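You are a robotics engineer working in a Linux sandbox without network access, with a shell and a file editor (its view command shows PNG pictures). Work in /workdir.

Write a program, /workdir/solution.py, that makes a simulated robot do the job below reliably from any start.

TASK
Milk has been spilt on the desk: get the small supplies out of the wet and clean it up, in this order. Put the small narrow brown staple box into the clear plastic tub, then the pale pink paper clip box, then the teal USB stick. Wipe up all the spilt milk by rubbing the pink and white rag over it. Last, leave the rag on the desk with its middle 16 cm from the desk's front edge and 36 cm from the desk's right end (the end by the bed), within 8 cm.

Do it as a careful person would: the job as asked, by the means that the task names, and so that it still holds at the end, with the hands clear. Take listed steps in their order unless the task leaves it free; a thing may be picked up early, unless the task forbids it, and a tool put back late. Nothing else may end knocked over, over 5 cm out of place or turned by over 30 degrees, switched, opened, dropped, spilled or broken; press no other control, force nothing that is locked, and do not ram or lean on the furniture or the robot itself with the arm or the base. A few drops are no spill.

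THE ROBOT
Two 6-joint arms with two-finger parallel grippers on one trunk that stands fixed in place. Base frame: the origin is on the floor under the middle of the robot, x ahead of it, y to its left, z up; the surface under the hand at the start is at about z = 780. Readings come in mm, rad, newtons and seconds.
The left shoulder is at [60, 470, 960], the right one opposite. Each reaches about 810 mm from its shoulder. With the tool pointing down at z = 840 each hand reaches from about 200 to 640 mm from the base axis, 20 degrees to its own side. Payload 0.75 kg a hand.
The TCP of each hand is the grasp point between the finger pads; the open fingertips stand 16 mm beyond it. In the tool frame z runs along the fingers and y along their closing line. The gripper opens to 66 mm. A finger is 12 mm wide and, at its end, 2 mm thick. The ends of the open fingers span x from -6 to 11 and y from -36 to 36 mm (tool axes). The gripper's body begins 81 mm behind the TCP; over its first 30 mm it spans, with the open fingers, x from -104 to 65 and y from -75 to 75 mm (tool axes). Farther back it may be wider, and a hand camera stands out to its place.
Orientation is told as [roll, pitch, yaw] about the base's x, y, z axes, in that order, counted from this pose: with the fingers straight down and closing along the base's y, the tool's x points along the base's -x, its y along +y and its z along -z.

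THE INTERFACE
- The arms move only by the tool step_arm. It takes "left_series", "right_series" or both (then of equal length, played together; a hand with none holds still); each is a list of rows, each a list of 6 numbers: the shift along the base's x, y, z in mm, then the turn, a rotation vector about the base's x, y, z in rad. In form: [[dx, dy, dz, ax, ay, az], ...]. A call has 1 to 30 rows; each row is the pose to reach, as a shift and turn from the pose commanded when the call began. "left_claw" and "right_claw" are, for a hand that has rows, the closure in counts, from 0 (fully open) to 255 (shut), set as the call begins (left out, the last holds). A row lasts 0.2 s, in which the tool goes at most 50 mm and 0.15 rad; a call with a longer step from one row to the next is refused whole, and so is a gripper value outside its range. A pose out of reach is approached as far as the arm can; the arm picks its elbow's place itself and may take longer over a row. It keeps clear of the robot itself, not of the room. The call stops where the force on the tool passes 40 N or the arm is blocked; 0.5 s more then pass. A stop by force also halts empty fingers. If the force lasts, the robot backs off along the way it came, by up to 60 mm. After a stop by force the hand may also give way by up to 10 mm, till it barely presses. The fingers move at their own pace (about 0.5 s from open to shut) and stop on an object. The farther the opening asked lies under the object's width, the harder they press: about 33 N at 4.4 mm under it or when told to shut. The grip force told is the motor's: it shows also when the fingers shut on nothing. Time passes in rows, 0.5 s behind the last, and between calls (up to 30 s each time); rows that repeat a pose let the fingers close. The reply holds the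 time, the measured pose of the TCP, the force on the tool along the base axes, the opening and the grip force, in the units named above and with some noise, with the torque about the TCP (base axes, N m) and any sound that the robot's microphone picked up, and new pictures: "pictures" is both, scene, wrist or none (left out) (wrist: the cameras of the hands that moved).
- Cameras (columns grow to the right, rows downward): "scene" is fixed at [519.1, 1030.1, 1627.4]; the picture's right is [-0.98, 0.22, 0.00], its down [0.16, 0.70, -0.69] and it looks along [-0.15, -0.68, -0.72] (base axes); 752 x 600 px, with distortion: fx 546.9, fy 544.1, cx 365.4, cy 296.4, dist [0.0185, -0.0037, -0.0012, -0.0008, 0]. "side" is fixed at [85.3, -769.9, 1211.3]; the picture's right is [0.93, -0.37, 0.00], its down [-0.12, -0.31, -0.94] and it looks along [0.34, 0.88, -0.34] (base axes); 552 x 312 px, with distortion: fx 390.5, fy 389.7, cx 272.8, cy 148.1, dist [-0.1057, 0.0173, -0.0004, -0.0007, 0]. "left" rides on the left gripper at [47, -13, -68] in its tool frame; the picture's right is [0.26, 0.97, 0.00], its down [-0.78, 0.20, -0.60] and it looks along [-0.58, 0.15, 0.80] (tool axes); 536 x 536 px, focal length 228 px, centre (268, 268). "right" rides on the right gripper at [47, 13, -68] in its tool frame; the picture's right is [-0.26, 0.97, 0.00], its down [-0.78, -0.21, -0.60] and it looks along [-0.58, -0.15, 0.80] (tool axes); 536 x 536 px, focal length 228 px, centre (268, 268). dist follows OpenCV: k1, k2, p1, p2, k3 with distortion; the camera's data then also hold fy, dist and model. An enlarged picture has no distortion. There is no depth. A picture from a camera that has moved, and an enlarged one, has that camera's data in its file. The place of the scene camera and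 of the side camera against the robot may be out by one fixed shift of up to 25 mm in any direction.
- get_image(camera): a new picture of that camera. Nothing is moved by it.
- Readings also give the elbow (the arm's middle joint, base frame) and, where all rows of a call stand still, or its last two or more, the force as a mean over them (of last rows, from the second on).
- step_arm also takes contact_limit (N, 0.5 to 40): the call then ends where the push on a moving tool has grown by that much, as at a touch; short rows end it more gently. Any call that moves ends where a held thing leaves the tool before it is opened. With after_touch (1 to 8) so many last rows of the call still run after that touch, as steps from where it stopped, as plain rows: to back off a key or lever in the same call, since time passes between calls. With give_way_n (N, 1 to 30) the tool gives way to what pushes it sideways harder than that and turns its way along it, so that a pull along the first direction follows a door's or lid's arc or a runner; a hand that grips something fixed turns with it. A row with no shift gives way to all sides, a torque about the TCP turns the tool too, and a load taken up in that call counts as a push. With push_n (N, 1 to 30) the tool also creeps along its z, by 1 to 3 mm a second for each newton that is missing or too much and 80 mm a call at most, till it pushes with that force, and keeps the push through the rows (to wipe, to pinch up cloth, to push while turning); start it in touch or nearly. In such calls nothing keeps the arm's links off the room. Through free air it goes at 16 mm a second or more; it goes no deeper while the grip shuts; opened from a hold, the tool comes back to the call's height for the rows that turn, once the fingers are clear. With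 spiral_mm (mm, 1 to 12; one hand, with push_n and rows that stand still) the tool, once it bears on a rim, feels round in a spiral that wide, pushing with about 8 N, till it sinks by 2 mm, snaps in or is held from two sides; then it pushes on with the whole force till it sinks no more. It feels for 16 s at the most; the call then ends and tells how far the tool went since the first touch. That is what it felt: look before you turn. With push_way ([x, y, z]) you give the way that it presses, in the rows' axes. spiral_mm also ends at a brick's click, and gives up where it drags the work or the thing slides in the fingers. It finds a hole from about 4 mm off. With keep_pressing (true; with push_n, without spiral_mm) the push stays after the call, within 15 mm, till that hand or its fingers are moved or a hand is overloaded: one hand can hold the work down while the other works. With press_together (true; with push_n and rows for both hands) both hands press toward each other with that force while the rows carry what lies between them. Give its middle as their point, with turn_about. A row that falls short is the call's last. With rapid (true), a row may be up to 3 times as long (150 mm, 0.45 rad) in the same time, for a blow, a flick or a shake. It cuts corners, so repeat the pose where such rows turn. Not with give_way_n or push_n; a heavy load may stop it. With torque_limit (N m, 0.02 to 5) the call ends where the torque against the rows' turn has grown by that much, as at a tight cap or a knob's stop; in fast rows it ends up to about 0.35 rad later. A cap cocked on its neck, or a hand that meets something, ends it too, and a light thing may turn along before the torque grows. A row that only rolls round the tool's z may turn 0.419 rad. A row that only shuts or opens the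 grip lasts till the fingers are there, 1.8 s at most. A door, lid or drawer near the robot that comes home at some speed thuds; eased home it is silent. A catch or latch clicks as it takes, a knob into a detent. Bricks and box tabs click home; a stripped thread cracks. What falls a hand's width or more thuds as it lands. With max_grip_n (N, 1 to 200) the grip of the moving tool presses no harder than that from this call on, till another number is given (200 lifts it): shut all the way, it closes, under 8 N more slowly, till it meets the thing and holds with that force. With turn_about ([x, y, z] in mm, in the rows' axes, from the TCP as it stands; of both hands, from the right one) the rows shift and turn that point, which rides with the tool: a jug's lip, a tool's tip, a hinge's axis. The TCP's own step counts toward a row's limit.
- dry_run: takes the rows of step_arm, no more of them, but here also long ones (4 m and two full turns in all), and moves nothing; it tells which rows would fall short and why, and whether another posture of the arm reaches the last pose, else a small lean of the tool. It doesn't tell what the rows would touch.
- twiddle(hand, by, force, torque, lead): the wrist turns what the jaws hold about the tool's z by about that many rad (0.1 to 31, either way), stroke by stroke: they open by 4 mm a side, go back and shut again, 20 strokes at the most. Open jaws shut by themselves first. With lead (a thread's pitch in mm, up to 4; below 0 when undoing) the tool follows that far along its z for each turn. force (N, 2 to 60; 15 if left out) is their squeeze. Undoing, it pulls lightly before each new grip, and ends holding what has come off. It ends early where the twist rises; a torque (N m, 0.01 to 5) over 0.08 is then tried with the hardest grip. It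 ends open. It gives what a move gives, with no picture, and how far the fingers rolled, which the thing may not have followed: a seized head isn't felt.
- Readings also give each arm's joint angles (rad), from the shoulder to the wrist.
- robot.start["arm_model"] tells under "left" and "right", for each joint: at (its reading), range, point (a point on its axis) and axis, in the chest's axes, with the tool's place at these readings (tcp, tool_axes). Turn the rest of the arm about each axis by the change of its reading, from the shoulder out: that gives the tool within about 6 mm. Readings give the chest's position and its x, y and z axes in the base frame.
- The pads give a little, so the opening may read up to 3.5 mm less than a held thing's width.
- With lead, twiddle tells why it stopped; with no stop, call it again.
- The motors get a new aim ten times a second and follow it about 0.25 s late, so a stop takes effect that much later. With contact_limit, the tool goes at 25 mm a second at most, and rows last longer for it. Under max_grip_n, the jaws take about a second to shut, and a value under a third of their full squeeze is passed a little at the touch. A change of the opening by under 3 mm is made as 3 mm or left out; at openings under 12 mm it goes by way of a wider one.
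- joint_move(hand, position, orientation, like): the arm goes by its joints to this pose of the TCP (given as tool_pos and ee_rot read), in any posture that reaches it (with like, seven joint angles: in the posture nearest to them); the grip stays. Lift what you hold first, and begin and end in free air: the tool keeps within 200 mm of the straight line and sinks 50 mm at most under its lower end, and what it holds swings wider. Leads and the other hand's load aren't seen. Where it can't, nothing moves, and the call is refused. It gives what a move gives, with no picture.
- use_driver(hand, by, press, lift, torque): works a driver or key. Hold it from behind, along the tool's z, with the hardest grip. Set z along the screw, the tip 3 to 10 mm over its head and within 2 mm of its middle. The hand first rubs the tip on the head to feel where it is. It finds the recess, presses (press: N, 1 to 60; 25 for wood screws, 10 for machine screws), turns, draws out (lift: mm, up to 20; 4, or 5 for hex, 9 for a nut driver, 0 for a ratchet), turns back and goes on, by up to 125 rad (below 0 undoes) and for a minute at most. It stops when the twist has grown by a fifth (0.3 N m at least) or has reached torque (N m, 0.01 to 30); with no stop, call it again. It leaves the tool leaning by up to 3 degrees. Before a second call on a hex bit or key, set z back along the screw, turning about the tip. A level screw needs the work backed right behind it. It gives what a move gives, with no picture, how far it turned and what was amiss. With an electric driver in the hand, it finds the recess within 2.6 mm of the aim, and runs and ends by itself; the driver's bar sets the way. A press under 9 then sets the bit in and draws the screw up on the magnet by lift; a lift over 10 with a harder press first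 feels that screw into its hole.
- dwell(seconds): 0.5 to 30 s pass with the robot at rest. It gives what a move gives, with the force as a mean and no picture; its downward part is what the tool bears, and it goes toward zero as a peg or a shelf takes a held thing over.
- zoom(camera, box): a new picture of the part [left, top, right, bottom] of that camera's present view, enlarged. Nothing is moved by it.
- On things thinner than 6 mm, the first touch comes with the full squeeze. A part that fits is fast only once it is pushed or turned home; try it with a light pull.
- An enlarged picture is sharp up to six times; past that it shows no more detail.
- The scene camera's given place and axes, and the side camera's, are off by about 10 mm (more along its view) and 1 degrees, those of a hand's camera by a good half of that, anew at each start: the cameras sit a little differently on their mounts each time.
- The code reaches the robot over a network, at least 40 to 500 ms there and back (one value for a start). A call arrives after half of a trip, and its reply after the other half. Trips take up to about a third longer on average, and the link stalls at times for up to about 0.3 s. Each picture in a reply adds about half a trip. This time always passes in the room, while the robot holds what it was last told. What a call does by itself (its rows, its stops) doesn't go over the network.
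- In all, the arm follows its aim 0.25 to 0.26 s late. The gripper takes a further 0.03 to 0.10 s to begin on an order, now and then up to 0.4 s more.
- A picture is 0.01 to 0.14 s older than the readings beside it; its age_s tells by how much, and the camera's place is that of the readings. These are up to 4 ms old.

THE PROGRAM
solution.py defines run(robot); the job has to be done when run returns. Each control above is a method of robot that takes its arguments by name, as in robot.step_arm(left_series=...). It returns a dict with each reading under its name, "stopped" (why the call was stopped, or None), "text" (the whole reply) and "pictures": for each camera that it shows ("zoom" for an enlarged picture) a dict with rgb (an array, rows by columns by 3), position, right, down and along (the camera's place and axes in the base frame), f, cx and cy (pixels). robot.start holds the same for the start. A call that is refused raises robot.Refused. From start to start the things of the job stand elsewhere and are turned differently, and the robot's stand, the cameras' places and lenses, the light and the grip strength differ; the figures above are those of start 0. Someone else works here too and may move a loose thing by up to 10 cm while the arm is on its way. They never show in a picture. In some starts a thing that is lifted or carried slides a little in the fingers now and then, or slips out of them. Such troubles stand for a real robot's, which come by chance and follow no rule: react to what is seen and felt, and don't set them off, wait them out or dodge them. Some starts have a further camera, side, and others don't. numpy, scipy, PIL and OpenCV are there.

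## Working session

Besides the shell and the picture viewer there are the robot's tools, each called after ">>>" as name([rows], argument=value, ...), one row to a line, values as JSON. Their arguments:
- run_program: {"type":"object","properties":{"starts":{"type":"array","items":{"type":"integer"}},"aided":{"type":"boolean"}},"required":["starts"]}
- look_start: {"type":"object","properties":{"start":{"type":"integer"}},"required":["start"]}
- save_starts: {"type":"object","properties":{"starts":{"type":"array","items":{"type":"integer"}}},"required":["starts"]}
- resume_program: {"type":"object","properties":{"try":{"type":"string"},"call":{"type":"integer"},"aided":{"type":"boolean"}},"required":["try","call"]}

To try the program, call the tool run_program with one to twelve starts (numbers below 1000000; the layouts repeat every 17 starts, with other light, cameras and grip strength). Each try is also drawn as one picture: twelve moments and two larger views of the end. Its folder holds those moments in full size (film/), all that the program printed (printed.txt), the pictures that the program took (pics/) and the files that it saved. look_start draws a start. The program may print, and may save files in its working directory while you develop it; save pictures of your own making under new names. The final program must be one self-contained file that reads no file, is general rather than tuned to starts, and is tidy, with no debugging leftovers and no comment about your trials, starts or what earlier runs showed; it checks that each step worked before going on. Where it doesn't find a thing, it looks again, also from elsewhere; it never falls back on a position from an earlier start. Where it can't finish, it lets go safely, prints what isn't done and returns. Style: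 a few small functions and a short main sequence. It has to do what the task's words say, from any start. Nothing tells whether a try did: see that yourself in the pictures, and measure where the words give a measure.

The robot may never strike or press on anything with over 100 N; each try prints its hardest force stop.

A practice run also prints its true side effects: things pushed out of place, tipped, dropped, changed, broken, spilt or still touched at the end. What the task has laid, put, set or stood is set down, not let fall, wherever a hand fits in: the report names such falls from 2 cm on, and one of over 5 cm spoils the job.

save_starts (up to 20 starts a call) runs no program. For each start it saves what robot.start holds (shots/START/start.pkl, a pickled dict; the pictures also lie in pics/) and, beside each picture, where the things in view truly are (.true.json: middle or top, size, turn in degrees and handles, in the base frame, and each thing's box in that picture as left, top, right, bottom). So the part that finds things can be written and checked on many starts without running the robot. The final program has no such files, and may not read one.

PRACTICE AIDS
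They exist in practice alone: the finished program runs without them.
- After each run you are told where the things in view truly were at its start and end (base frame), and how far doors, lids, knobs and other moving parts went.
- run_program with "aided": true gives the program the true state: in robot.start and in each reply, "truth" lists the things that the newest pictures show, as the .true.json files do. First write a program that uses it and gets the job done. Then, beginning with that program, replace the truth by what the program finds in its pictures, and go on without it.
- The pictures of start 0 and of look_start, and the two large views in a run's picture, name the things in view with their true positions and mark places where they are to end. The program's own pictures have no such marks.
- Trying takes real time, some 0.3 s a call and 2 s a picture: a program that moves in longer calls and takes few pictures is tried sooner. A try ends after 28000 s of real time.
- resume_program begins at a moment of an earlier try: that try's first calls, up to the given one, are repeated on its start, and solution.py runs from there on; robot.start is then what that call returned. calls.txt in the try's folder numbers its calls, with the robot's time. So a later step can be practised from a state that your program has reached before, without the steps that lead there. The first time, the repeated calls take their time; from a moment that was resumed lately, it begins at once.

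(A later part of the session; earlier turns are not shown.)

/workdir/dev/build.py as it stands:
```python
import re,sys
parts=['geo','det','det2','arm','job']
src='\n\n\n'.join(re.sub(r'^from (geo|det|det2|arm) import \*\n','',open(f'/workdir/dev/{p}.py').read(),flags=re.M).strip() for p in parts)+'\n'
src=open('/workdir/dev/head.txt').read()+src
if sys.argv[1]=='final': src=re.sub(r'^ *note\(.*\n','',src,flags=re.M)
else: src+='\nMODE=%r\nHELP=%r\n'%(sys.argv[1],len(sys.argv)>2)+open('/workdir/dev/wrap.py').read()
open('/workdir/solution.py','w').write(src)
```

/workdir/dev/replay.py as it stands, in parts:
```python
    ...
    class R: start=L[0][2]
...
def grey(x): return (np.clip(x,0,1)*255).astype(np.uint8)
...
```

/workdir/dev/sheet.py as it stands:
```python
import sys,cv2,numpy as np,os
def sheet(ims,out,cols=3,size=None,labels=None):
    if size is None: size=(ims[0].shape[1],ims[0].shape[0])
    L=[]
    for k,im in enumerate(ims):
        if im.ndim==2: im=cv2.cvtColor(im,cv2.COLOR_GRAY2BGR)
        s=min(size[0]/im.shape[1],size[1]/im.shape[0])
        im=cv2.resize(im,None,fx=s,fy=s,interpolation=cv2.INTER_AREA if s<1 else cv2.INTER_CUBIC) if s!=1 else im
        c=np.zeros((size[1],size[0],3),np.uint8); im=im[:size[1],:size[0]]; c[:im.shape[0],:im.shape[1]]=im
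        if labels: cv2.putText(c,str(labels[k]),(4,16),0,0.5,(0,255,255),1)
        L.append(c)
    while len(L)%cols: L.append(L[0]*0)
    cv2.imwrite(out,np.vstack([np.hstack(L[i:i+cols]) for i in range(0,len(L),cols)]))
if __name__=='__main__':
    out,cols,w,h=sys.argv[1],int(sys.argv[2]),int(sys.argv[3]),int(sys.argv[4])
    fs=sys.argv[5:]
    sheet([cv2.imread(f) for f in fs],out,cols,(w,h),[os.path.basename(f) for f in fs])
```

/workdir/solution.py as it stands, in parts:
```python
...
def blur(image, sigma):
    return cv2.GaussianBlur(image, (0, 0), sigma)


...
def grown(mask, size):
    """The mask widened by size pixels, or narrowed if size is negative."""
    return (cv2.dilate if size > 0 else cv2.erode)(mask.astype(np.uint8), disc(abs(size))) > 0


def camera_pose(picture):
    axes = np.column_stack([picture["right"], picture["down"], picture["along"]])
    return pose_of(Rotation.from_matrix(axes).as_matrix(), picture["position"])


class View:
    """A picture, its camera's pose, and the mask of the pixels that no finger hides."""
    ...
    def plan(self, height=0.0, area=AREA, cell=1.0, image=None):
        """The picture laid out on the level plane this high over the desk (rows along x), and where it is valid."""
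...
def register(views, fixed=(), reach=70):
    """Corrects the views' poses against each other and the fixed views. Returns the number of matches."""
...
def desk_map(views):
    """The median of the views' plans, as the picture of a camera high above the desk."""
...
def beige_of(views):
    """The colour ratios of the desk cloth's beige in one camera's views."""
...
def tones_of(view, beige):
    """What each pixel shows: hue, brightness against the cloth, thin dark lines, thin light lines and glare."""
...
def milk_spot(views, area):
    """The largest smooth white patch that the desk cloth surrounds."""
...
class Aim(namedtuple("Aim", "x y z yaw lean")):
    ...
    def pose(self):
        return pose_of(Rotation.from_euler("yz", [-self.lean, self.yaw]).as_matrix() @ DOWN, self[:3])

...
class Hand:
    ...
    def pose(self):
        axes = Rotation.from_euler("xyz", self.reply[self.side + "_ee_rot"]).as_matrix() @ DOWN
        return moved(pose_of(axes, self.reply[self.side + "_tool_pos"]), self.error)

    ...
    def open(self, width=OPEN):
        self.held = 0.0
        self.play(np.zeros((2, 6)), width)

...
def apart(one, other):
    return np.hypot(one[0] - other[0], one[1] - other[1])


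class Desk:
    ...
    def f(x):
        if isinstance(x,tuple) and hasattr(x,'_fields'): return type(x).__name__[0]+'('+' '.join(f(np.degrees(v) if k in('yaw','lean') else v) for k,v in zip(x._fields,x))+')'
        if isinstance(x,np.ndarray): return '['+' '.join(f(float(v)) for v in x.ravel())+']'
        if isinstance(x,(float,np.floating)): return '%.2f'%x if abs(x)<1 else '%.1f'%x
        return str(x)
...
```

```bash
cd /workdir; python3 dev/build.py final; python3 -c "import solution"; awk 'length>120{print FNR": "length}' solution.py; ls runs/019_start221/pics | tail -5; cat runs/019_start221/pics/$(ls runs/019_start221/pics | grep json | tail -1) | tr -d ' \n' | cut -c1-300; echo; tail -3 runs/019_start221/calls.txt | cut -c1-200
cat > dev/judge.py <<'E'
"""From a try's saved pictures alone: the milk's place before, after the first pass and after the last."""
import sys,glob,json,os
sys.path.insert(0,'/workdir/dev')
from replay import *
def load(f):
    p=json.load(open(f[:-4]+'.json')); p['rgb']=cv2.imread(f)[...,::-1]
    return View(p,camera_pose(p))
ims=[];lab=[]
for d in sorted(sum((glob.glob(f'/workdir/runs/{a}*') for a in sys.argv[1:]),[])):
    F=sorted(glob.glob(d+'/pics/*_left.png')); R=sorted(glob.glob(d+'/pics/*_right.png'))
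    V=[load(f) for f in F]; last=V[-1]
    looks=[v for v in V[6:] if apart(v.pose[:3,3],last.pose[:3,3])<25 and abs(v.pose[2,3]-last.pose[2,3])<25]
    S=[load(f) for f in R[:5]][-4:]; register(S); b=beige_of(S)
    for v in S: v.tones=tones_of(v,b)
    m=milk_spot(S,(230,600,-330,20)).place; a=tuple(np.int32([m[0]-130,m[0]+130,m[1]-130,m[1]+130]))
    ground=desk_map(S); out=[]
    for v in looks:
        register([v],[ground],70); f,ok=v.plan(0,a,1.0,blur(v.rgb,1.2))
        x,y=np.mgrid[-130:130,-130:130]; r=np.hypot(x,y)
        red=f[...,0]; dark=grown(ok&(red<0.55*np.percentile(red[ok],90)),-3); hue=np.log(f[...,2]+4)-np.log(red+4)
        base=np.median(hue[dark&(r>85)]); w=blur(np.float32(dark),4); film=blur(np.float32((hue-base)*dark),4)/(w+1e-3)
        out.append('%.0f%%'%(100*np.mean(film[dark&(r<70)]>0.08)))
    print(os.path.basename(d),'film on dark cloth after each pass:',' '.join(out))
    ims+=[(S[1].plan(0,a)[0][...,::-1]).clip(0,255).astype(np.uint8),(f[...,::-1]*1.1).clip(0,255).astype(np.uint8)]; lab+=[d.split('start')[1]+' before','after']
sheet(ims,'/workdir/view/a.png',8,(190,190),lab)
E
python3 dev/judge.py 019 016_start208
```

```text
182_left.png
204_left.json
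204_left.png
215_right.json
215_right.png
{"position":[361.3,-106.7,1133.9],"right":[-0.572,0.8155,0.0869],"down":[0.5973,0.3416,0.7256],"along":[0.5621,0.467,-0.6826],"f":227.6,"cx":268.0,"cy":268.0,"age_s":0.114}

180 327.5 s step_arm
181 328.8 s step_arm
182 329.0 s get_image
016_start208 film on dark cloth after each pass: 10% 8% 7% 8%
019_start210 film on dark cloth after each pass: 14% 9% 9%
019_start214 film on dark cloth after each pass: 47% 14% 13%
019_start216 film on dark cloth after each pass: 11% 9% 9%
019_start221 film on dark cloth after each pass: 14% 10% 10%
```

```bash
cd /workdir; python3 - <<'E'
s=open('dev/judge.py').read()
s=s.replace("""        base=np.median(hue[dark&(r>85)]); w=blur(np.float32(dark),4); film=blur(np.float32((hue-base)*dark),4)/(w+1e-3)
        out.append('%.0f%%'%(100*np.mean(film[dark&(r<70)]>0.08)))
""","""        beige=grown(grown(ok&~dark&(hue>-0.8)&(red>0.75*np.percentile(red[ok],90)),-2),22); film=np.zeros_like(hue)
        for kind in (dark&beige&(y>20),dark&~(beige&(y>20))):
            if (kind&(r>85)).any(): film[kind]=hue[kind]-np.median(hue[kind&(r>85)])
        film=blur(film,3)/(blur(np.float32(dark),3)+1e-3)*dark
        out.append('%.0f%%'%(100*np.mean(film[dark&(r<70)]>0.08)))
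        if os.environ.get('FILM'): ims.append(np.dstack([grey(0.5+3*film)]*3)); lab.append('')
""")
open('dev/judge.py','w').write(s)
E
FILM=1 python3 dev/judge.py 019_start21 016_start206
```

```text
016_start206 film on dark cloth after each pass: 56% 3% 2%
019_start210 film on dark cloth after each pass: 27% 0% 0%
019_start214 film on dark cloth after each pass: 70% 7% 7%
019_start216 film on dark cloth after each pass: 34% 1% 1%
```

View /workdir/view/a.png

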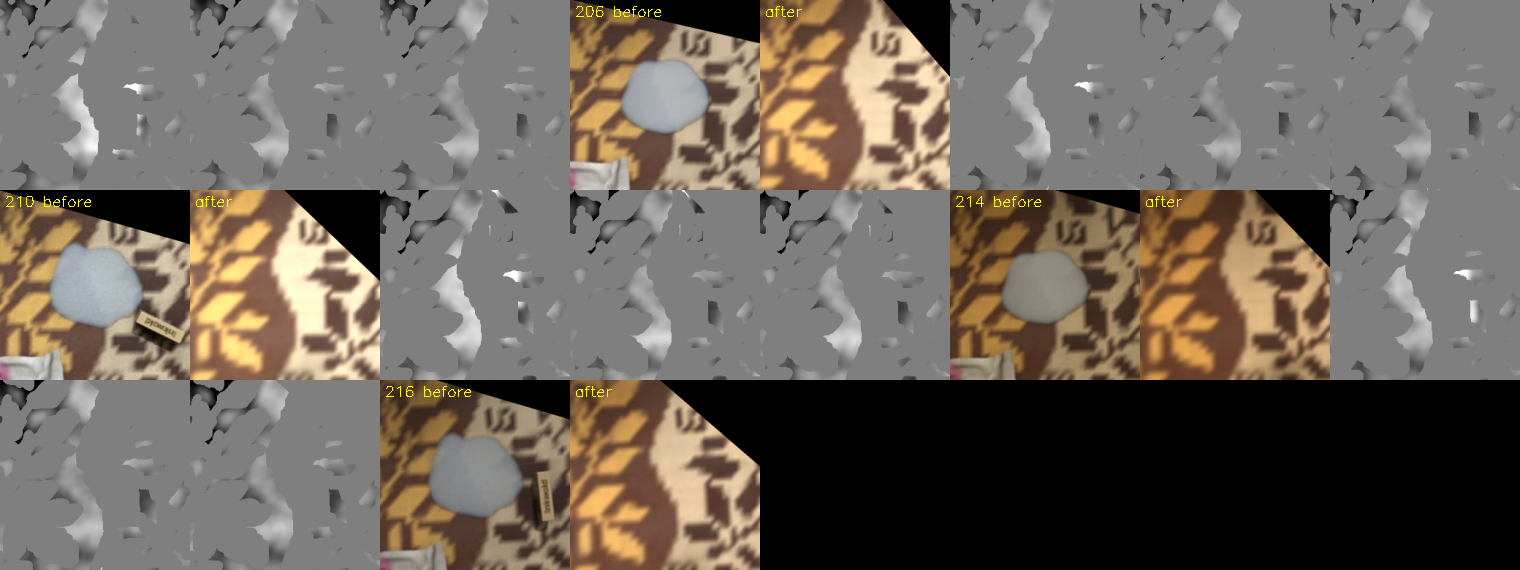

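>>> run_program(starts=[300,301,302,303,304,305])

```text
start 300: the program ran to its end; ended at 405 s after 217 calls; force stops 0; side effects: none; picture: runs/020_start300/film.png
truly, at the start (base frame, mm): staple box middle [466.0, 18.0, 793.0], turned -125.0 degrees; clear tub middle [443.0, 341.0, 810.0], turned -90.0 degrees; paper clip box middle [295.0, 108.0, 791.0], turned 114.0 degrees; usb stick middle [325.0, -1.0, 784.0], turned -90.0 degrees; pink rag middle [619.0, -267.0, 788.0], its own corners [[537.0, -201.0, 781.0], [585.0, -323.0, 781.0], [696.0, -342.0, 785.0], [697.0, -190.0, 781.0]], 46% lying open; front desk strip top [405.0, 285.0, 780.0], turned -90.0 degrees
truly, at the end (base frame, mm): staple box middle [391.0, 339.0, 797.0], turned -91.0 degrees; clear tub middle [438.0, 340.0, 810.0], turned -90.0 degrees; paper clip box middle [428.0, 343.0, 795.0], turned 0.0 degrees; usb stick middle [472.0, 331.0, 788.0], turned -141.0 degrees; pink rag middle [420.0, -27.0, 791.0], its own corners [[379.0, -38.0, 781.0], [407.0, -46.0, 781.0], [474.0, -80.0, 784.0], [444.0, 16.0, 781.0]], 25% lying open; front desk strip top [405.0, 285.0, 780.0], turned -90.0 degrees; lower blue folder cover middle [724.0, -12.0, 796.0], turned to -0.0 degrees (shut 0.0, open 178.0); lower blue folder middle [723.0, -13.0, 794.0], turned -86.0 degrees; upper blue folder cover middle [739.0, -5.0, 801.0], turned to -0.0 degrees (shut 0.0, open 178.0); upper blue folder middle [738.0, -6.0, 799.0], turned -86.0 degrees; bottom paper sheet middle [738.0, 63.0, 805.0], its own corners [[626.0, 154.0, 794.0], [639.0, -42.0, 795.0], [850.0, -28.0, 816.0], [836.0, 168.0, 815.0]], 100% lying open; top paper sheet middle [739.0, 65.0, 806.0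], its own corners [[624.0, 151.0, 794.0], [644.0, -44.0, 796.0], [854.0, -22.0, 817.0], [833.0, 173.0, 815.0]], 100% lying open; middle paper sheet middle [740.0, 65.0, 806.0], its own corners [[622.0, 148.0, 794.0], [648.0, -46.0, 797.0], [858.0, -17.0, 817.0], [831.0, 177.0, 815.0]], 100% lying open; video lead middle [707.0, 104.0, 784.0]
truly, parts that move: lower blue folder cover turns from 0 (shut) to 178 (open) degrees: -0 at the start, -0 to -0 on the way, -0 at the end; upper blue folder cover turns from 0 (shut) to 178 (open) degrees: -0 at the start, -0 to -0 on the way, -0 at the end; yellow folder cover turns from 0 (shut) to 178 (open) degrees: -0 at the start, -0 to -0 on the way, -0 at the end; number pad dot key slides from 0 (shut) to 3 (open) mm: -0 at the start, -0 to -0 on the way, -0 at the end; number pad zero key slides from 0 (shut) to 3 (open) mm: -0 at the start, -0 to -0 on the way, -0 at the end; number pad enter key slides from 0 (shut) to 3 (open) mm: -0 at the start, -0 to -0 on the way, -0 at the end; right key slides from 0 (shut) to 3 (open) mm: -0 at the start, -0 to -0 on the way, -0 at the end; number pad three key slides from 0 (shut) to 3 (open) mm: -0 at the start, -0 to -0 on the way, -0 at the end

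start 301: the program ran to its end; ended at 427 s after 223 calls; force stops 0; side effects: none; picture: runs/020_start301/film.png
truly, at the start (base frame, mm): staple box middle [431.0, -60.0, 793.0], turned -177.0 degrees; clear tub middle [325.0, 196.0, 810.0], turned -28.0 degrees; paper clip box middle [382.0, 58.0, 791.0], turned -77.0 degrees; usb stick middle [275.0, -1.0, 784.0], turned -90.0 degrees; pink rag middle [569.0, -267.0, 788.0], its own corners [[487.0, -201.0, 781.0], [535.0, -323.0, 781.0], [646.0, -342.0, 785.0], [647.0, -190.0, 781.0]], 46% lying open; front desk strip top [355.0, 285.0, 780.0], turned -90.0 degrees; near power lead middle [586.0, 303.0, 786.0]; video lead middle [657.0, 104.0, 784.0]; crumpled plastic bag middle [596.0, 288.0, 784.0], its own corners [[509.0, 391.0, 787.0], [519.0, 202.0, 780.0], [680.0, 184.0, 781.0], [678.0, 383.0, 780.0]], 80% lying open; near lead plug middle [609.0, 283.0, 800.0], turned 35.0 degrees; bottom paper sheet middle [688.0, 63.0, 805.0], its own corners [[576.0, 153.0, 794.0], [589.0, -42.0, 795.0], [800.0, -28.0, 816.0], [786.0, 168.0, 815.0]], 100% lying open; top paper sheet middle [689.0, 64.0, 806.0], its own corners [[574.0, 151.0, 794.0], [594.0, -44.0, 796.0], [804.0, -22.0, 817.0], [783.0, 173.0, 815.0]], 100% lying open; middle paper sheet middle [690.0, 65.0, 806.0], its own corners [[572.0, 148.0, 794.0], [598.0, -46.0, 797.0], [808.0, -17.0, 817.0], [781.0, 177.0, 815.0]], 100% lying open; lower blue folder cover middle [674.0, -13.0, 796.0], turned to -0.0 degrees (shut 0.0, open 178.0); lower blue folder middle [673.0, -13.0, 794.0], turned -86.0 degrees; upper blue folder cover middle [689.0, -6.0, 801.0], turned to -0.0 degrees (shut 0.0, open 178.0)
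truly, at the end (base frame, mm): staple box middle [303.0, 166.0, 797.0], turned -27.0 degrees; clear tub middle [326.0, 201.0, 810.0], turned -28.0 degrees; paper clip box middle [323.0, 198.0, 795.0], turned -117.0 degrees; usb stick middle [355.0, 236.0, 788.0], turned -130.0 degrees; pink rag middle [390.0, -29.0, 794.0], its own corners [[392.0, -32.0, 783.0], [380.0, -72.0, 786.0], [420.0, -68.0, 781.0], [386.0, 14.0, 781.0]], 22% lying open; front desk strip top [355.0, 285.0, 780.0], turned -90.0 degrees; lower blue folder cover middle [674.0, -13.0, 796.0], turned to -0.0 degrees (shut 0.0, open 178.0); lower blue folder middle [673.0, -13.0, 794.0], turned -86.0 degrees; upper blue folder cover middle [689.0, -6.0, 801.0], turned to -0.0 degrees (shut 0.0, open 178.0); upper blue folder middle [688.0, -6.0, 799.0], turned -86.0 degrees; near power lead middle [586.0, 303.0, 786.0]; bottom paper sheet middle [688.0, 63.0, 805.0], its own corners [[576.0, 153.0, 794.0], [589.0, -42.0, 795.0], [800.0, -28.0, 816.0], [786.0, 168.0, 815.0]], 100% lying open; top paper sheet middle [689.0, 64.0, 806.0], its own corners [[574.0, 151.0, 794.0], [594.0, -44.0, 796.0], [804.0, -22.0, 817.0], [783.0, 173.0, 815.0]], 100% lying open; middle paper sheet middle [690.0, 65.0, 806.0], its own corners [[572.0, 148.0, 794.0], [598.0, -46.0, 797.0], [808.0, -17.0, 817.0], [781.0, 177.0, 815.0]], 100% lying open; video lead middle [657.0, 104.0, 784.0]; crumpled plastic bag middle [596.0, 288.0, 784.0], its own corners [[509.0, 391.0, 787.0], [519.0, 202.0, 780.0], [680.0, 184.0, 781.0], [678.0, 383.0, 780.0]], 80% lying open
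truly, parts that move: lower blue folder cover turns from 0 (shut) to 178 (open) degrees: -0 at the start, -0 to -0 on the way, -0 at the end; upper blue folder cover turns from 0 (shut) to 178 (open) degrees: -0 at the start, -0 to -0 on the way, -0 at the end; socket one switch turns from -11 (shut) to 11 (open) degrees: -11 at the start, -11 to -11 on the way, -11 at the end; yellow folder cover turns from 0 (shut) to 178 (open) degrees: -0 at the start, -0 to -0 on the way, -0 at the end; down key slides from 0 (shut) to 3 (open) mm: -0 at the start, -0 to -0 on the way, -0 at the end; right key slides from 0 (shut) to 3 (open) mm: -0 at the start, -0 to -0 on the way, -0 at the end; left key slides from 0 (shut) to 3 (open) mm: -0 at the start, -0 to -0 on the way, -0 at the end; number pad dot key slides from 0 (shut) to 3 (open) mm: -0 at the start, -0 to -0 on the way, -0 at the end

start 302: the program ran to its end; ended at 370 s after 207 calls; force stops 0; side effects: none; picture: runs/020_start302/film.png
truly, at the start (base frame, mm): staple box middle [442.0, -91.0, 793.0], turned 117.0 degrees; clear tub middle [376.0, 297.0, 810.0], turned -63.0 degrees; paper clip box middle [244.0, 47.0, 791.0], turned -141.0 degrees; usb stick middle [275.0, -51.0, 784.0], turned -90.0 degrees; pink rag middle [569.0, -317.0, 788.0], its own corners [[487.0, -251.0, 781.0], [535.0, -373.0, 781.0], [646.0, -392.0, 785.0], [647.0, -240.0, 781.0]], 46% lying open; front desk strip top [355.0, 235.0, 780.0], turned -90.0 degrees; lower blue folder cover middle [674.0, -63.0, 796.0], turned to -0.0 degrees (shut 0.0, open 178.0); lower blue folder middle [673.0, -63.0, 794.0], turned -86.0 degrees; upper blue folder cover middle [689.0, -56.0, 801.0],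 turned to -0.0 degrees (shut 0.0, open 178.0); upper blue folder middle [688.0, -56.0, 799.0], turned -86.0 degrees; right ctrl key middle [735.0, -219.0, 796.0], slid to -0.0 (shut 0.0, open 3.0); left key middle [735.0, -248.0, 796.0], slid to -0.0 (shut 0.0, open 3.0); down key middle [735.0, -267.0, 796.0], slid to -0.0 (shut 0.0, open 3.0); keyboard cord middle [738.0, -180.0, 789.0]; right key middle [735.0, -286.0, 796.0], slid to -0.0 (shut 0.0, open 3.0); yellow folder cover middle [721.0, -53.0, 807.0], turned to -0.0 degrees (shut 0.0, open 178.0)
truly, at the end (base frame, mm): staple box middle [323.0, 274.0, 797.0], turned 118.0 degrees; clear tub middle [373.0, 298.0, 810.0], turned -62.0 degrees; paper clip box middle [363.0, 291.0, 795.0], turned -147.0 degrees; usb stick middle [410.0, 311.0, 788.0], turned -154.0 degrees; pink rag middle [380.0, -66.0, 791.0], its own corners [[361.0, -85.0, 781.0], [351.0, -102.0, 781.0], [438.0, -83.0, 782.0], [390.0, -26.0, 781.0]], 26% lying open; front desk strip top [355.0, 235.0, 780.0], turned -90.0 degrees; lower blue folder cover middle [674.0, -63.0, 796.0], turned to -0.0 degrees (shut 0.0, open 178.0); lower blue folder middle [673.0, -63.0, 794.0], turned -86.0 degrees; upper blue folder cover middle [689.0, -56.0, 801.0], turned to -0.0 degrees (shut 0.0, open 178.0); upper blue folder middle [688.0, -56.0, 799.0], turned -86.0 degrees; bottom paper sheet middle [688.0, 13.0, 805.0], its own corners [[576.0, 103.0, 794.0], [589.0, -92.0, 795.0], [800.0, -78.0, 816.0], [786.0, 118.0, 815.0]], 100% lying open; top paper sheet middle [689.0, 14.0, 806.0], its own corners [[574.0, 101.0, 794.0], [594.0, -94.0, 796.0], [804.0, -72.0, 817.0], [783.0, 123.0, 815.0]], 100% lying open; middle paper sheet middle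 [690.0, 15.0, 806.0], its own corners [[572.0, 98.0, 794.0], [598.0, -96.0, 797.0], [808.0, -67.0, 817.0], [781.0, 127.0, 815.0]], 100% lying open; video lead middle [657.0, 54.0, 784.0]; near power lead middle [586.0, 253.0, 786.0]; yellow folder cover middle [721.0, -53.0, 807.0], turned to -0.0 degrees (shut 0.0, open 178.0)
truly, parts that move: lower blue folder cover turns from 0 (shut) to 178 (open) degrees: -0 at the start, -0 to -0 on the way, -0 at the end; upper blue folder cover turns from 0 (shut) to 178 (open) degrees: -0 at the start, -0 to -0 on the way, -0 at the end; right ctrl key slides from 0 (shut) to 3 (open) mm: -0 at the start, -0 to -0 on the way, -0 at the end; left key slides from 0 (shut) to 3 (open) mm: -0 at the start, -0 to -0 on the way, -0 at the end; down key slides from 0 (shut) to 3 (open) mm: -0 at the start, -0 to -0 on the way, -0 at the end; right key slides from 0 (shut) to 3 (open) mm: -0 at the start, -0 to -0 on the way, -0 at the end; yellow folder cover turns from 0 (shut) to 178 (open) degrees: -0 at the start, -0 to -0 on the way, -0 at the end; socket one switch turns from -11 (shut) to 11 (open) degrees: -11 at the start, -11 to -11 on the way, -11 at the end

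start 303: the program ran to its end; ended at 362 s after 206 calls; force stops 0; side effects: none; picture: runs/020_start303/film.png
truly, at the start (base frame, mm): staple box middle [516.0, -22.0, 793.0], turned -23.0 degrees; clear tub middle [355.0, 305.0, 810.0], turned -95.0 degrees; paper clip box middle [480.0, 134.0, 791.0], turned 15.0 degrees; usb stick middle [325.0, 49.0, 784.0], turned -90.0 degrees; pink rag middle [619.0, -217.0, 788.0], its own corners [[537.0, -151.0, 781.0], [585.0, -273.0, 781.0], [696.0, -292.0, 785.0], [697.0, -140.0, 781.0]], 46% lying open; front desk strip top [405.0, 335.0, 780.0], turned -90.0 degrees; video lead middle [707.0, 154.0, 784.0]; near power lead middle [636.0, 354.0, 786.0]; crumpled plastic bag middle [646.0, 338.0, 784.0], its own corners [[559.0, 441.0, 787.0], [569.0, 252.0, 780.0], [730.0, 234.0, 781.0], [728.0, 434.0, 780.0]], 80% lying open; near lead plug middle [659.0, 333.0, 800.0], turned 35.0 degrees
truly, at the end (base frame, mm): staple box middle [375.0, 306.0, 797.0], turned -94.0 degrees; clear tub middle [337.0, 308.0, 810.0], turned -95.0 degrees; paper clip box middle [342.0, 308.0, 795.0], turned -4.0 degrees; usb stick middle [294.0, 303.0, 788.0], turned 178.0 degrees; pink rag middle [432.0, 24.0, 793.0], its own corners [[437.0, 43.0, 781.0], [418.0, 3.0, 781.0], [508.0, 40.0, 781.0], [432.0, 77.0, 783.0]], 22% lying open; front desk strip top [405.0, 335.0, 780.0], turned -90.0 degrees; lower blue folder cover middle [724.0, 38.0, 796.0], turned to -0.0 degrees (shut 0.0, open 178.0); lower blue folder middle [723.0, 37.0, 794.0], turned -86.0 degrees; video lead middle [707.0, 154.0, 784.0]; bottom paper sheet middle [738.0, 113.0, 805.0], its own corners [[626.0, 204.0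, 794.0], [639.0, 8.0, 795.0], [850.0, 22.0, 816.0], [836.0, 218.0, 815.0]], 100% lying open; top paper sheet middle [739.0, 115.0, 806.0], its own corners [[624.0, 201.0, 794.0], [644.0, 6.0, 796.0], [854.0, 28.0, 817.0], [833.0, 223.0, 815.0]], 100% lying open; middle paper sheet middle [740.0, 115.0, 806.0], its own corners [[622.0, 198.0, 794.0], [648.0, 4.0, 797.0], [858.0, 33.0, 817.0], [831.0, 227.0, 815.0]], 100% lying open; upper blue folder cover middle [739.0, 45.0, 801.0], turned to -0.0 degrees (shut 0.0, open 178.0); upper blue folder middle [738.0, 44.0, 799.0], turned -86.0 degrees; yellow folder cover middle [771.0, 47.0, 807.0], turned to -0.0 degrees (shut 0.0, open 178.0); yellow folder middle [770.0, 47.0, 805.0], turned -84.0 degrees
truly, parts that move: lower blue folder cover turns from 0 (shut) to 178 (open) degrees: -0 at the start, -0 to -0 on the way, -0 at the end; upper blue folder cover turns from 0 (shut) to 178 (open) degrees: -0 at the start, -0 to -0 on the way, -0 at the end; left key slides from 0 (shut) to 3 (open) mm: -0 at the start, -0 to -0 on the way, -0 at the end; right ctrl key slides from 0 (shut) to 3 (open) mm: -0 at the start, -0 to -0 on the way, -0 at the end; right key slides from 0 (shut) to 3 (open) mm: -0 at the start, -0 to -0 on the way, -0 at the end; number pad zero key slides from 0 (shut) to 3 (open) mm: -0 at the start, -0 to -0 on the way, -0 at the end; down key slides from 0 (shut) to 3 (open) mm: -0 at the start, -0 to -0 on the way, -0 at the end; number pad dot key slides from 0 (shut) to 3 (open) mm: -0 at the start, -0 to -0 on the way, -0 at the end

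start 304: the program ran to its end; ended at 409 s after 186 calls; force stops 0; side effects: none; picture: runs/020_start304/film.png
truly, at the start (base frame, mm): staple box middle [431.0, 40.0, 793.0], turned -20.0 degrees; clear tub middle [301.0, 358.0, 810.0], turned -94.0 degrees; paper clip box middle [347.0, 73.0, 791.0], turned -133.0 degrees; usb stick middle [275.0, 49.0, 784.0], turned -90.0 degrees; pink rag middle [569.0, -217.0, 788.0], its own corners [[487.0, -151.0, 781.0], [535.0, -273.0, 781.0], [646.0, -292.0, 785.0], [647.0, -140.0, 781.0]], 46% lying open; front desk strip top [355.0, 335.0, 780.0], turned -90.0 degrees; video lead middle [657.0, 154.0, 784.0]; near power lead middle [586.0, 354.0, 786.0]; crumpled plastic bag middle [596.0, 338.0, 784.0], its own corners [[509.0, 441.0, 787.0], [519.0, 252.0, 780.0], [680.0, 234.0, 781.0], [678.0, 434.0, 780.0]], 80% lying open; near lead plug middle [609.0, 333.0, 800.0], turned 35.0 degrees; bottom paper sheet middle [688.0, 113.0, 805.0], its own corners [[576.0, 204.0, 794.0], [589.0, 8.0, 795.0], [800.0, 22.0, 816.0], [786.0, 218.0, 815.0]], 100% lying open; top paper sheet middle [689.0, 115.0, 806.0], its own corners [[574.0, 201.0, 794.0], [594.0, 6.0, 796.0], [804.0, 28.0, 817.0], [783.0, 223.0, 815.0]], 100% lying open; middle paper sheet middle [690.0, 115.0, 806.0], its own corners [[572.0, 198.0, 794.0], [598.0, 4.0, 797.0], [808.0, 33.0, 817.0], [781.0, 227.0, 815.0]], 100% lying open; lower blue folder cover middle [674.0, 38.0, 796.0], turned to -0.0 degrees (shut 0.0, open 178.0); lower blue folder middle [673.0, 37.0, 794.0], turned -86.0 degrees; upper blue folder cover middle [689.0, 45.0, 801.0], turned to -0.0 degrees (shut 0.0, open 178.0)
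truly, at the end (base frame, mm): staple box middle [242.0, 368.0, 797.0], turned -91.0 degrees; clear tub middle [295.0, 361.0, 810.0], turned -92.0 degrees; paper clip box middle [276.0, 364.0, 795.0], turned 179.0 degrees; usb stick middle [320.0, 355.0, 788.0], turned 170.0 degrees; pink rag middle [383.0, 29.0, 792.0], its own corners [[380.0, 61.0, 781.0], [355.0, 17.0, 783.0], [446.0, 16.0, 781.0], [387.0, 78.0, 781.0]], 24% lying open; front desk strip top [355.0, 335.0, 780.0], turned -90.0 degrees; lower blue folder cover middle [674.0, 38.0, 796.0], turned to -0.0 degrees (shut 0.0, open 178.0); lower blue folder middle [673.0, 37.0, 794.0], turned -86.0 degrees; video lead middle [657.0, 154.0, 784.0]; bottom paper sheet middle [688.0, 113.0, 805.0], its own corners [[576.0, 204.0, 794.0], [589.0, 8.0, 795.0], [800.0, 22.0, 816.0], [786.0, 218.0, 815.0]], 100% lying open; top paper sheet middle [689.0, 115.0, 806.0], its own corners [[574.0, 201.0, 794.0], [594.0, 6.0, 796.0], [804.0, 28.0, 817.0], [783.0, 223.0, 815.0]], 100% lying open; upper blue folder cover middle [689.0, 45.0, 801.0], turned to -0.0 degrees (shut 0.0, open 178.0); middle paper sheet middle [690.0, 115.0, 806.0], its own corners [[572.0, 198.0, 794.0], [598.0, 4.0, 797.0], [808.0, 33.0, 817.0], [781.0, 227.0, 815.0]], 100% lying open; upper blue folder middle [688.0, 44.0, 799.0], turned -86.0 degrees; yellow folder cover middle [721.0, 47.0, 807.0], turned to -0.0 degrees (shut 0.0, open 178.0); yellow folder middle [720.0, 47.0, 805.0], turned -84.0 degrees
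truly, parts that move: lower blue folder cover turns from 0 (shut) to 178 (open) degrees: -0 at the start, -0 to -0 on the way, -0 at the end; upper blue folder cover turns from 0 (shut) to 178 (open) degrees: -0 at the start, -0 to -0 on the way, -0 at the end; left key slides from 0 (shut) to 3 (open) mm: -0 at the start, -0 to -0 on the way, -0 at the end; right ctrl key slides from 0 (shut) to 3 (open) mm: -0 at the start, -0 to -0 on the way, -0 at the end; down key slides from 0 (shut) to 3 (open) mm: -0 at the start, -0 to -0 on the way, -0 at the end; right key slides from 0 (shut) to 3 (open) mm: -0 at the start, -0 to -0 on the way, -0 at the end; number pad zero key slides from 0 (shut) to 3 (open) mm: -0 at the start, -0 to -0 on the way, -0 at the end; number pad dot key slides from 0 (shut) to 3 (open) mm: -0 at the start, -0 to -0 on the way, -0 at the end

start 305: the program ran to its end; ended at 361 s after 209 calls; force stops 0; side effects: none; picture: runs/020_start305/film.png
truly, at the start (base frame, mm): staple box middle [456.0, -22.0, 793.0], turned 74.0 degrees; clear tub middle [306.0, 330.0, 810.0], turned -102.0 degrees; paper clip box middle [255.0, 164.0, 791.0], turned -10.0 degrees; usb stick middle [275.0, -1.0, 784.0], turned -90.0 degrees; pink rag middle [569.0, -267.0, 788.0], its own corners [[487.0, -201.0, 781.0], [535.0, -323.0, 781.0], [646.0, -342.0, 785.0], [647.0, -190.0, 781.0]], 46% lying open; front desk strip top [355.0, 285.0, 780.0], turned -90.0 degrees; near power lead middle [586.0, 303.0, 786.0]; crumpled plastic bag middle [596.0, 288.0, 784.0], its own corners [[509.0, 391.0, 787.0], [519.0, 202.0, 780.0], [680.0, 184.0, 781.0], [678.0, 383.0, 780.0]], 80% lying open; near lead plug middle [609.0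, 283.0, 800.0], turned 35.0 degrees; near lead connector middle [654.0, 318.0, 789.0], turned -174.0 degrees; video lead middle [657.0, 104.0, 784.0]; near video lead plug middle [687.0, 231.0, 788.0], turned 172.0 degrees; small bubble wrap scrap middle [665.0, 345.0, 798.0], its own corners [[611.0, 360.0, 790.0], [646.0, 292.0, 809.0], [718.0, 331.0, 787.0], [681.0, 398.0, 783.0]], 95% lying open; top paper sheet middle [689.0, 64.0, 806.0], its own corners [[574.0, 151.0, 794.0], [594.0, -44.0, 796.0], [804.0, -22.0, 817.0], [783.0, 173.0, 815.0]], 100% lying open; bottom paper sheet middle [688.0, 63.0, 805.0], its own corners [[576.0, 153.0, 794.0], [589.0, -42.0, 795.0], [800.0, -28.0, 816.0], [786.0, 168.0, 815.0]], 100% lying open; middle paper sheet middle [690.0, 65.0, 806.0], its own corners [[572.0, 148.0, 794.0], [598.0, -46.0, 797.0], [808.0, -17.0, 817.0], [781.0, 177.0, 815.0]], 100% lying open
truly, at the end (base frame, mm): staple box middle [341.0, 322.0, 797.0], turned 77.0 degrees; clear tub middle [301.0, 332.0, 810.0], turned -103.0 degrees; paper clip box middle [304.0, 329.0, 795.0], turned -13.0 degrees; usb stick middle [257.0, 332.0, 788.0], turned -48.0 degrees; pink rag middle [378.0, -28.0, 792.0], its own corners [[365.0, -37.0, 781.0], [364.0, -99.0, 786.0], [403.0, -63.0, 781.0], [412.0, -3.0, 781.0]], 26% lying open; front desk strip top [355.0, 285.0, 780.0], turned -90.0 degrees; near power lead middle [586.0, 303.0, 786.0]; lower blue folder cover middle [674.0, -13.0, 796.0], turned to -0.0 degrees (shut 0.0, open 178.0); lower blue folder middle [673.0, -13.0, 794.0], turned -86.0 degrees; crumpled plastic bag middle [596.0, 288.0, 784.0], its own corners [[509.0, 391.0, 787.0], [519.0, 202.0, 780.0], [680.0, 184.0, 781.0], [678.0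, 383.0, 780.0]], 80% lying open; upper blue folder cover middle [689.0, -6.0, 801.0], turned to -0.0 degrees (shut 0.0, open 178.0); upper blue folder middle [688.0, -6.0, 799.0], turned -86.0 degrees; near lead plug middle [609.0, 283.0, 800.0], turned 35.0 degrees; bottom paper sheet middle [688.0, 63.0, 805.0], its own corners [[576.0, 153.0, 794.0], [589.0, -42.0, 795.0], [800.0, -28.0, 816.0], [786.0, 168.0, 815.0]], 100% lying open; top paper sheet middle [689.0, 64.0, 806.0], its own corners [[574.0, 151.0, 794.0], [594.0, -44.0, 796.0], [804.0, -22.0, 817.0], [783.0, 173.0, 815.0]], 100% lying open; middle paper sheet middle [690.0, 65.0, 806.0], its own corners [[572.0, 148.0, 794.0], [598.0, -46.0, 797.0], [808.0, -17.0, 817.0], [781.0, 177.0, 815.0]], 100% lying open
truly, parts that move: lower blue folder cover turns from 0 (shut) to 178 (open) degrees: -0 at the start, -0 to -0 on the way, -0 at the end; upper blue folder cover turns from 0 (shut) to 178 (open) degrees: -0 at the start, -0 to -0 on the way, -0 at the end; socket one switch turns from -11 (shut) to 11 (open) degrees: -11 at the start, -11 to -11 on the way, -11 at the end; yellow folder cover turns from 0 (shut) to 178 (open) degrees: -0 at the start, -0 to -0 on the way, -0 at the end; right ctrl key slides from 0 (shut) to 3 (open) mm: -0 at the start, -0 to -0 on the way, -0 at the end; left key slides from 0 (shut) to 3 (open) mm: -0 at the start, -0 to -0 on the way, -0 at the end; number pad dot key slides from 0 (shut) to 3 (open) mm: -0 at the start, -0 to -0 on the way, -0 at the end; number pad zero key slides from 0 (shut) to 3 (open) mm: -0 at the start, -0 to -0 on the way, -0 at the end
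```

```bash
cd /workdir && ls && md5sum solution.py && python3 dev/judge.py 020
```

```text
dev
pics
runs
shots
solution.py
start0
view
21c97f772ae6b60c2bf5c6ad9965002d  solution.py
020_start300 film on dark cloth after each pass: 15% 0% 0%
020_start301 film on dark cloth after each pass: 25% 1% 0%
020_start302 film on dark cloth after each pass: 31% 1% 1%Traceback (most recent call last):
  File "/workdir/dev/judge.py", line 22, in <module>
    for kind in (dark&beige&(y>20),dark&~(beige&(y>20))):
                 ~~~~~~~~~~^^~~~~~
ValueError: operands could not be broadcast together with shapes (260,259) (260,260) 
```

```bash
cd /workdir && cat dev/judge.py; ls runs | tail; ls runs/020_start303 runs/020_start303/pics | head -80
```

```text
"""From a try's saved pictures alone: the milk's place before, after the first pass and after the last."""
import sys,glob,json,os
sys.path.insert(0,'/workdir/dev')
from replay import *
def load(f):
    p=json.load(open(f[:-4]+'.json')); p['rgb']=cv2.imread(f)[...,::-1]
    return View(p,camera_pose(p))
ims=[];lab=[]
for d in sorted(sum((glob.glob(f'/workdir/runs/{a}*') for a in sys.argv[1:]),[])):
    F=sorted(glob.glob(d+'/pics/*_left.png')); R=sorted(glob.glob(d+'/pics/*_right.png'))
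    V=[load(f) for f in F]; last=V[-1]
    looks=[v for v in V[6:] if apart(v.pose[:3,3],last.pose[:3,3])<25 and abs(v.pose[2,3]-last.pose[2,3])<25]
    S=[load(f) for f in R[:5]][-4:]; register(S); b=beige_of(S)
    for v in S: v.tones=tones_of(v,b)
    m=milk_spot(S,(230,600,-330,20)).place; a=tuple(np.int32([m[0]-130,m[0]+130,m[1]-130,m[1]+130]))
    ground=desk_map(S); out=[]
    for v in looks:
        register([v],[ground],70); f,ok=v.plan(0,a,1.0,blur(v.rgb,1.2))
        x,y=np.mgrid[-130:130,-130:130]; r=np.hypot(x,y)
        red=f[...,0]; dark=grown(ok&(red<0.55*np.percentile(red[ok],90)),-3); hue=np.log(f[...,2]+4)-np.log(red+4)
        beige=grown(grown(ok&~dark&(hue>-0.8)&(red>0.75*np.percentile(red[ok],90)),-2),22); film=np.zeros_like(hue)
        for kind in (dark&beige&(y>20),dark&~(beige&(y>20))):
            if (kind&(r>85)).any(): film[kind]=hue[kind]-np.median(hue[kind&(r>85)])
        film=blur(film,3)/(blur(np.float32(dark),3)+1e-3)*dark
        out.append('%.0f%%'%(100*np.mean(film[dark&(r<70)]>0.08)))
        if os.environ.get('FILM'): ims.append(np.dstack([grey(0.5+3*film)]*3)); lab.append('')
    print(os.path.basename(d),'film on dark cloth after each pass:',' '.join(out))
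    ims+=[(S[1].plan(0,a)[0][...,::-1]).clip(0,255).astype(np.uint8),(f[...,::-1]*1.1).clip(0,255).astype(np.uint8)]; lab+=[d.split('start')[1]+' before','after']
sheet(ims,'/workdir/view/a.png',8,(190,190),lab)
019_start210
019_start214
019_start216
019_start221
020_start300
020_start301
020_start302
020_start303
020_start304
020_start305
runs/020_start303:
calls.txt
film
film.png
pics
printed.txt
solution.py

runs/020_start303/pics:
000_left.json
000_left.png
000_right.json
000_right.png
000_scene.json
000_scene.png
000_side.json
000_side.png
002_left.json
002_left.png
004_left.json
004_left.png
006_left.json
006_left.png
009_left.json
009_left.png
011_right.json
011_right.png
013_right.json
013_right.png
016_right.json
016_right.png
018_right.json
018_right.png
022_left.json
022_left.png
024_left.json
024_left.png
027_left.json
027_left.png
051_left.json
051_left.png
054_left.json
054_left.png
057_left.json
057_left.png
060_left.json
060_left.png
070_left.json
070_left.png
084_left.json
084_left.png
088_left.json
088_left.png
091_left.json
091_left.png
093_left.json
093_left.png
103_left.json
103_left.png
117_left.json
117_left.png
121_left.json
121_left.png
124_left.json
124_left.png
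126_left.json
126_left.png
138_left.json
138_left.png
152_left.json
152_left.png
155_right.json
155_right.png
158_right.json
158_right.png
160_right.json
160_right.png
185_left.json
185_left.png
208_left.json
```

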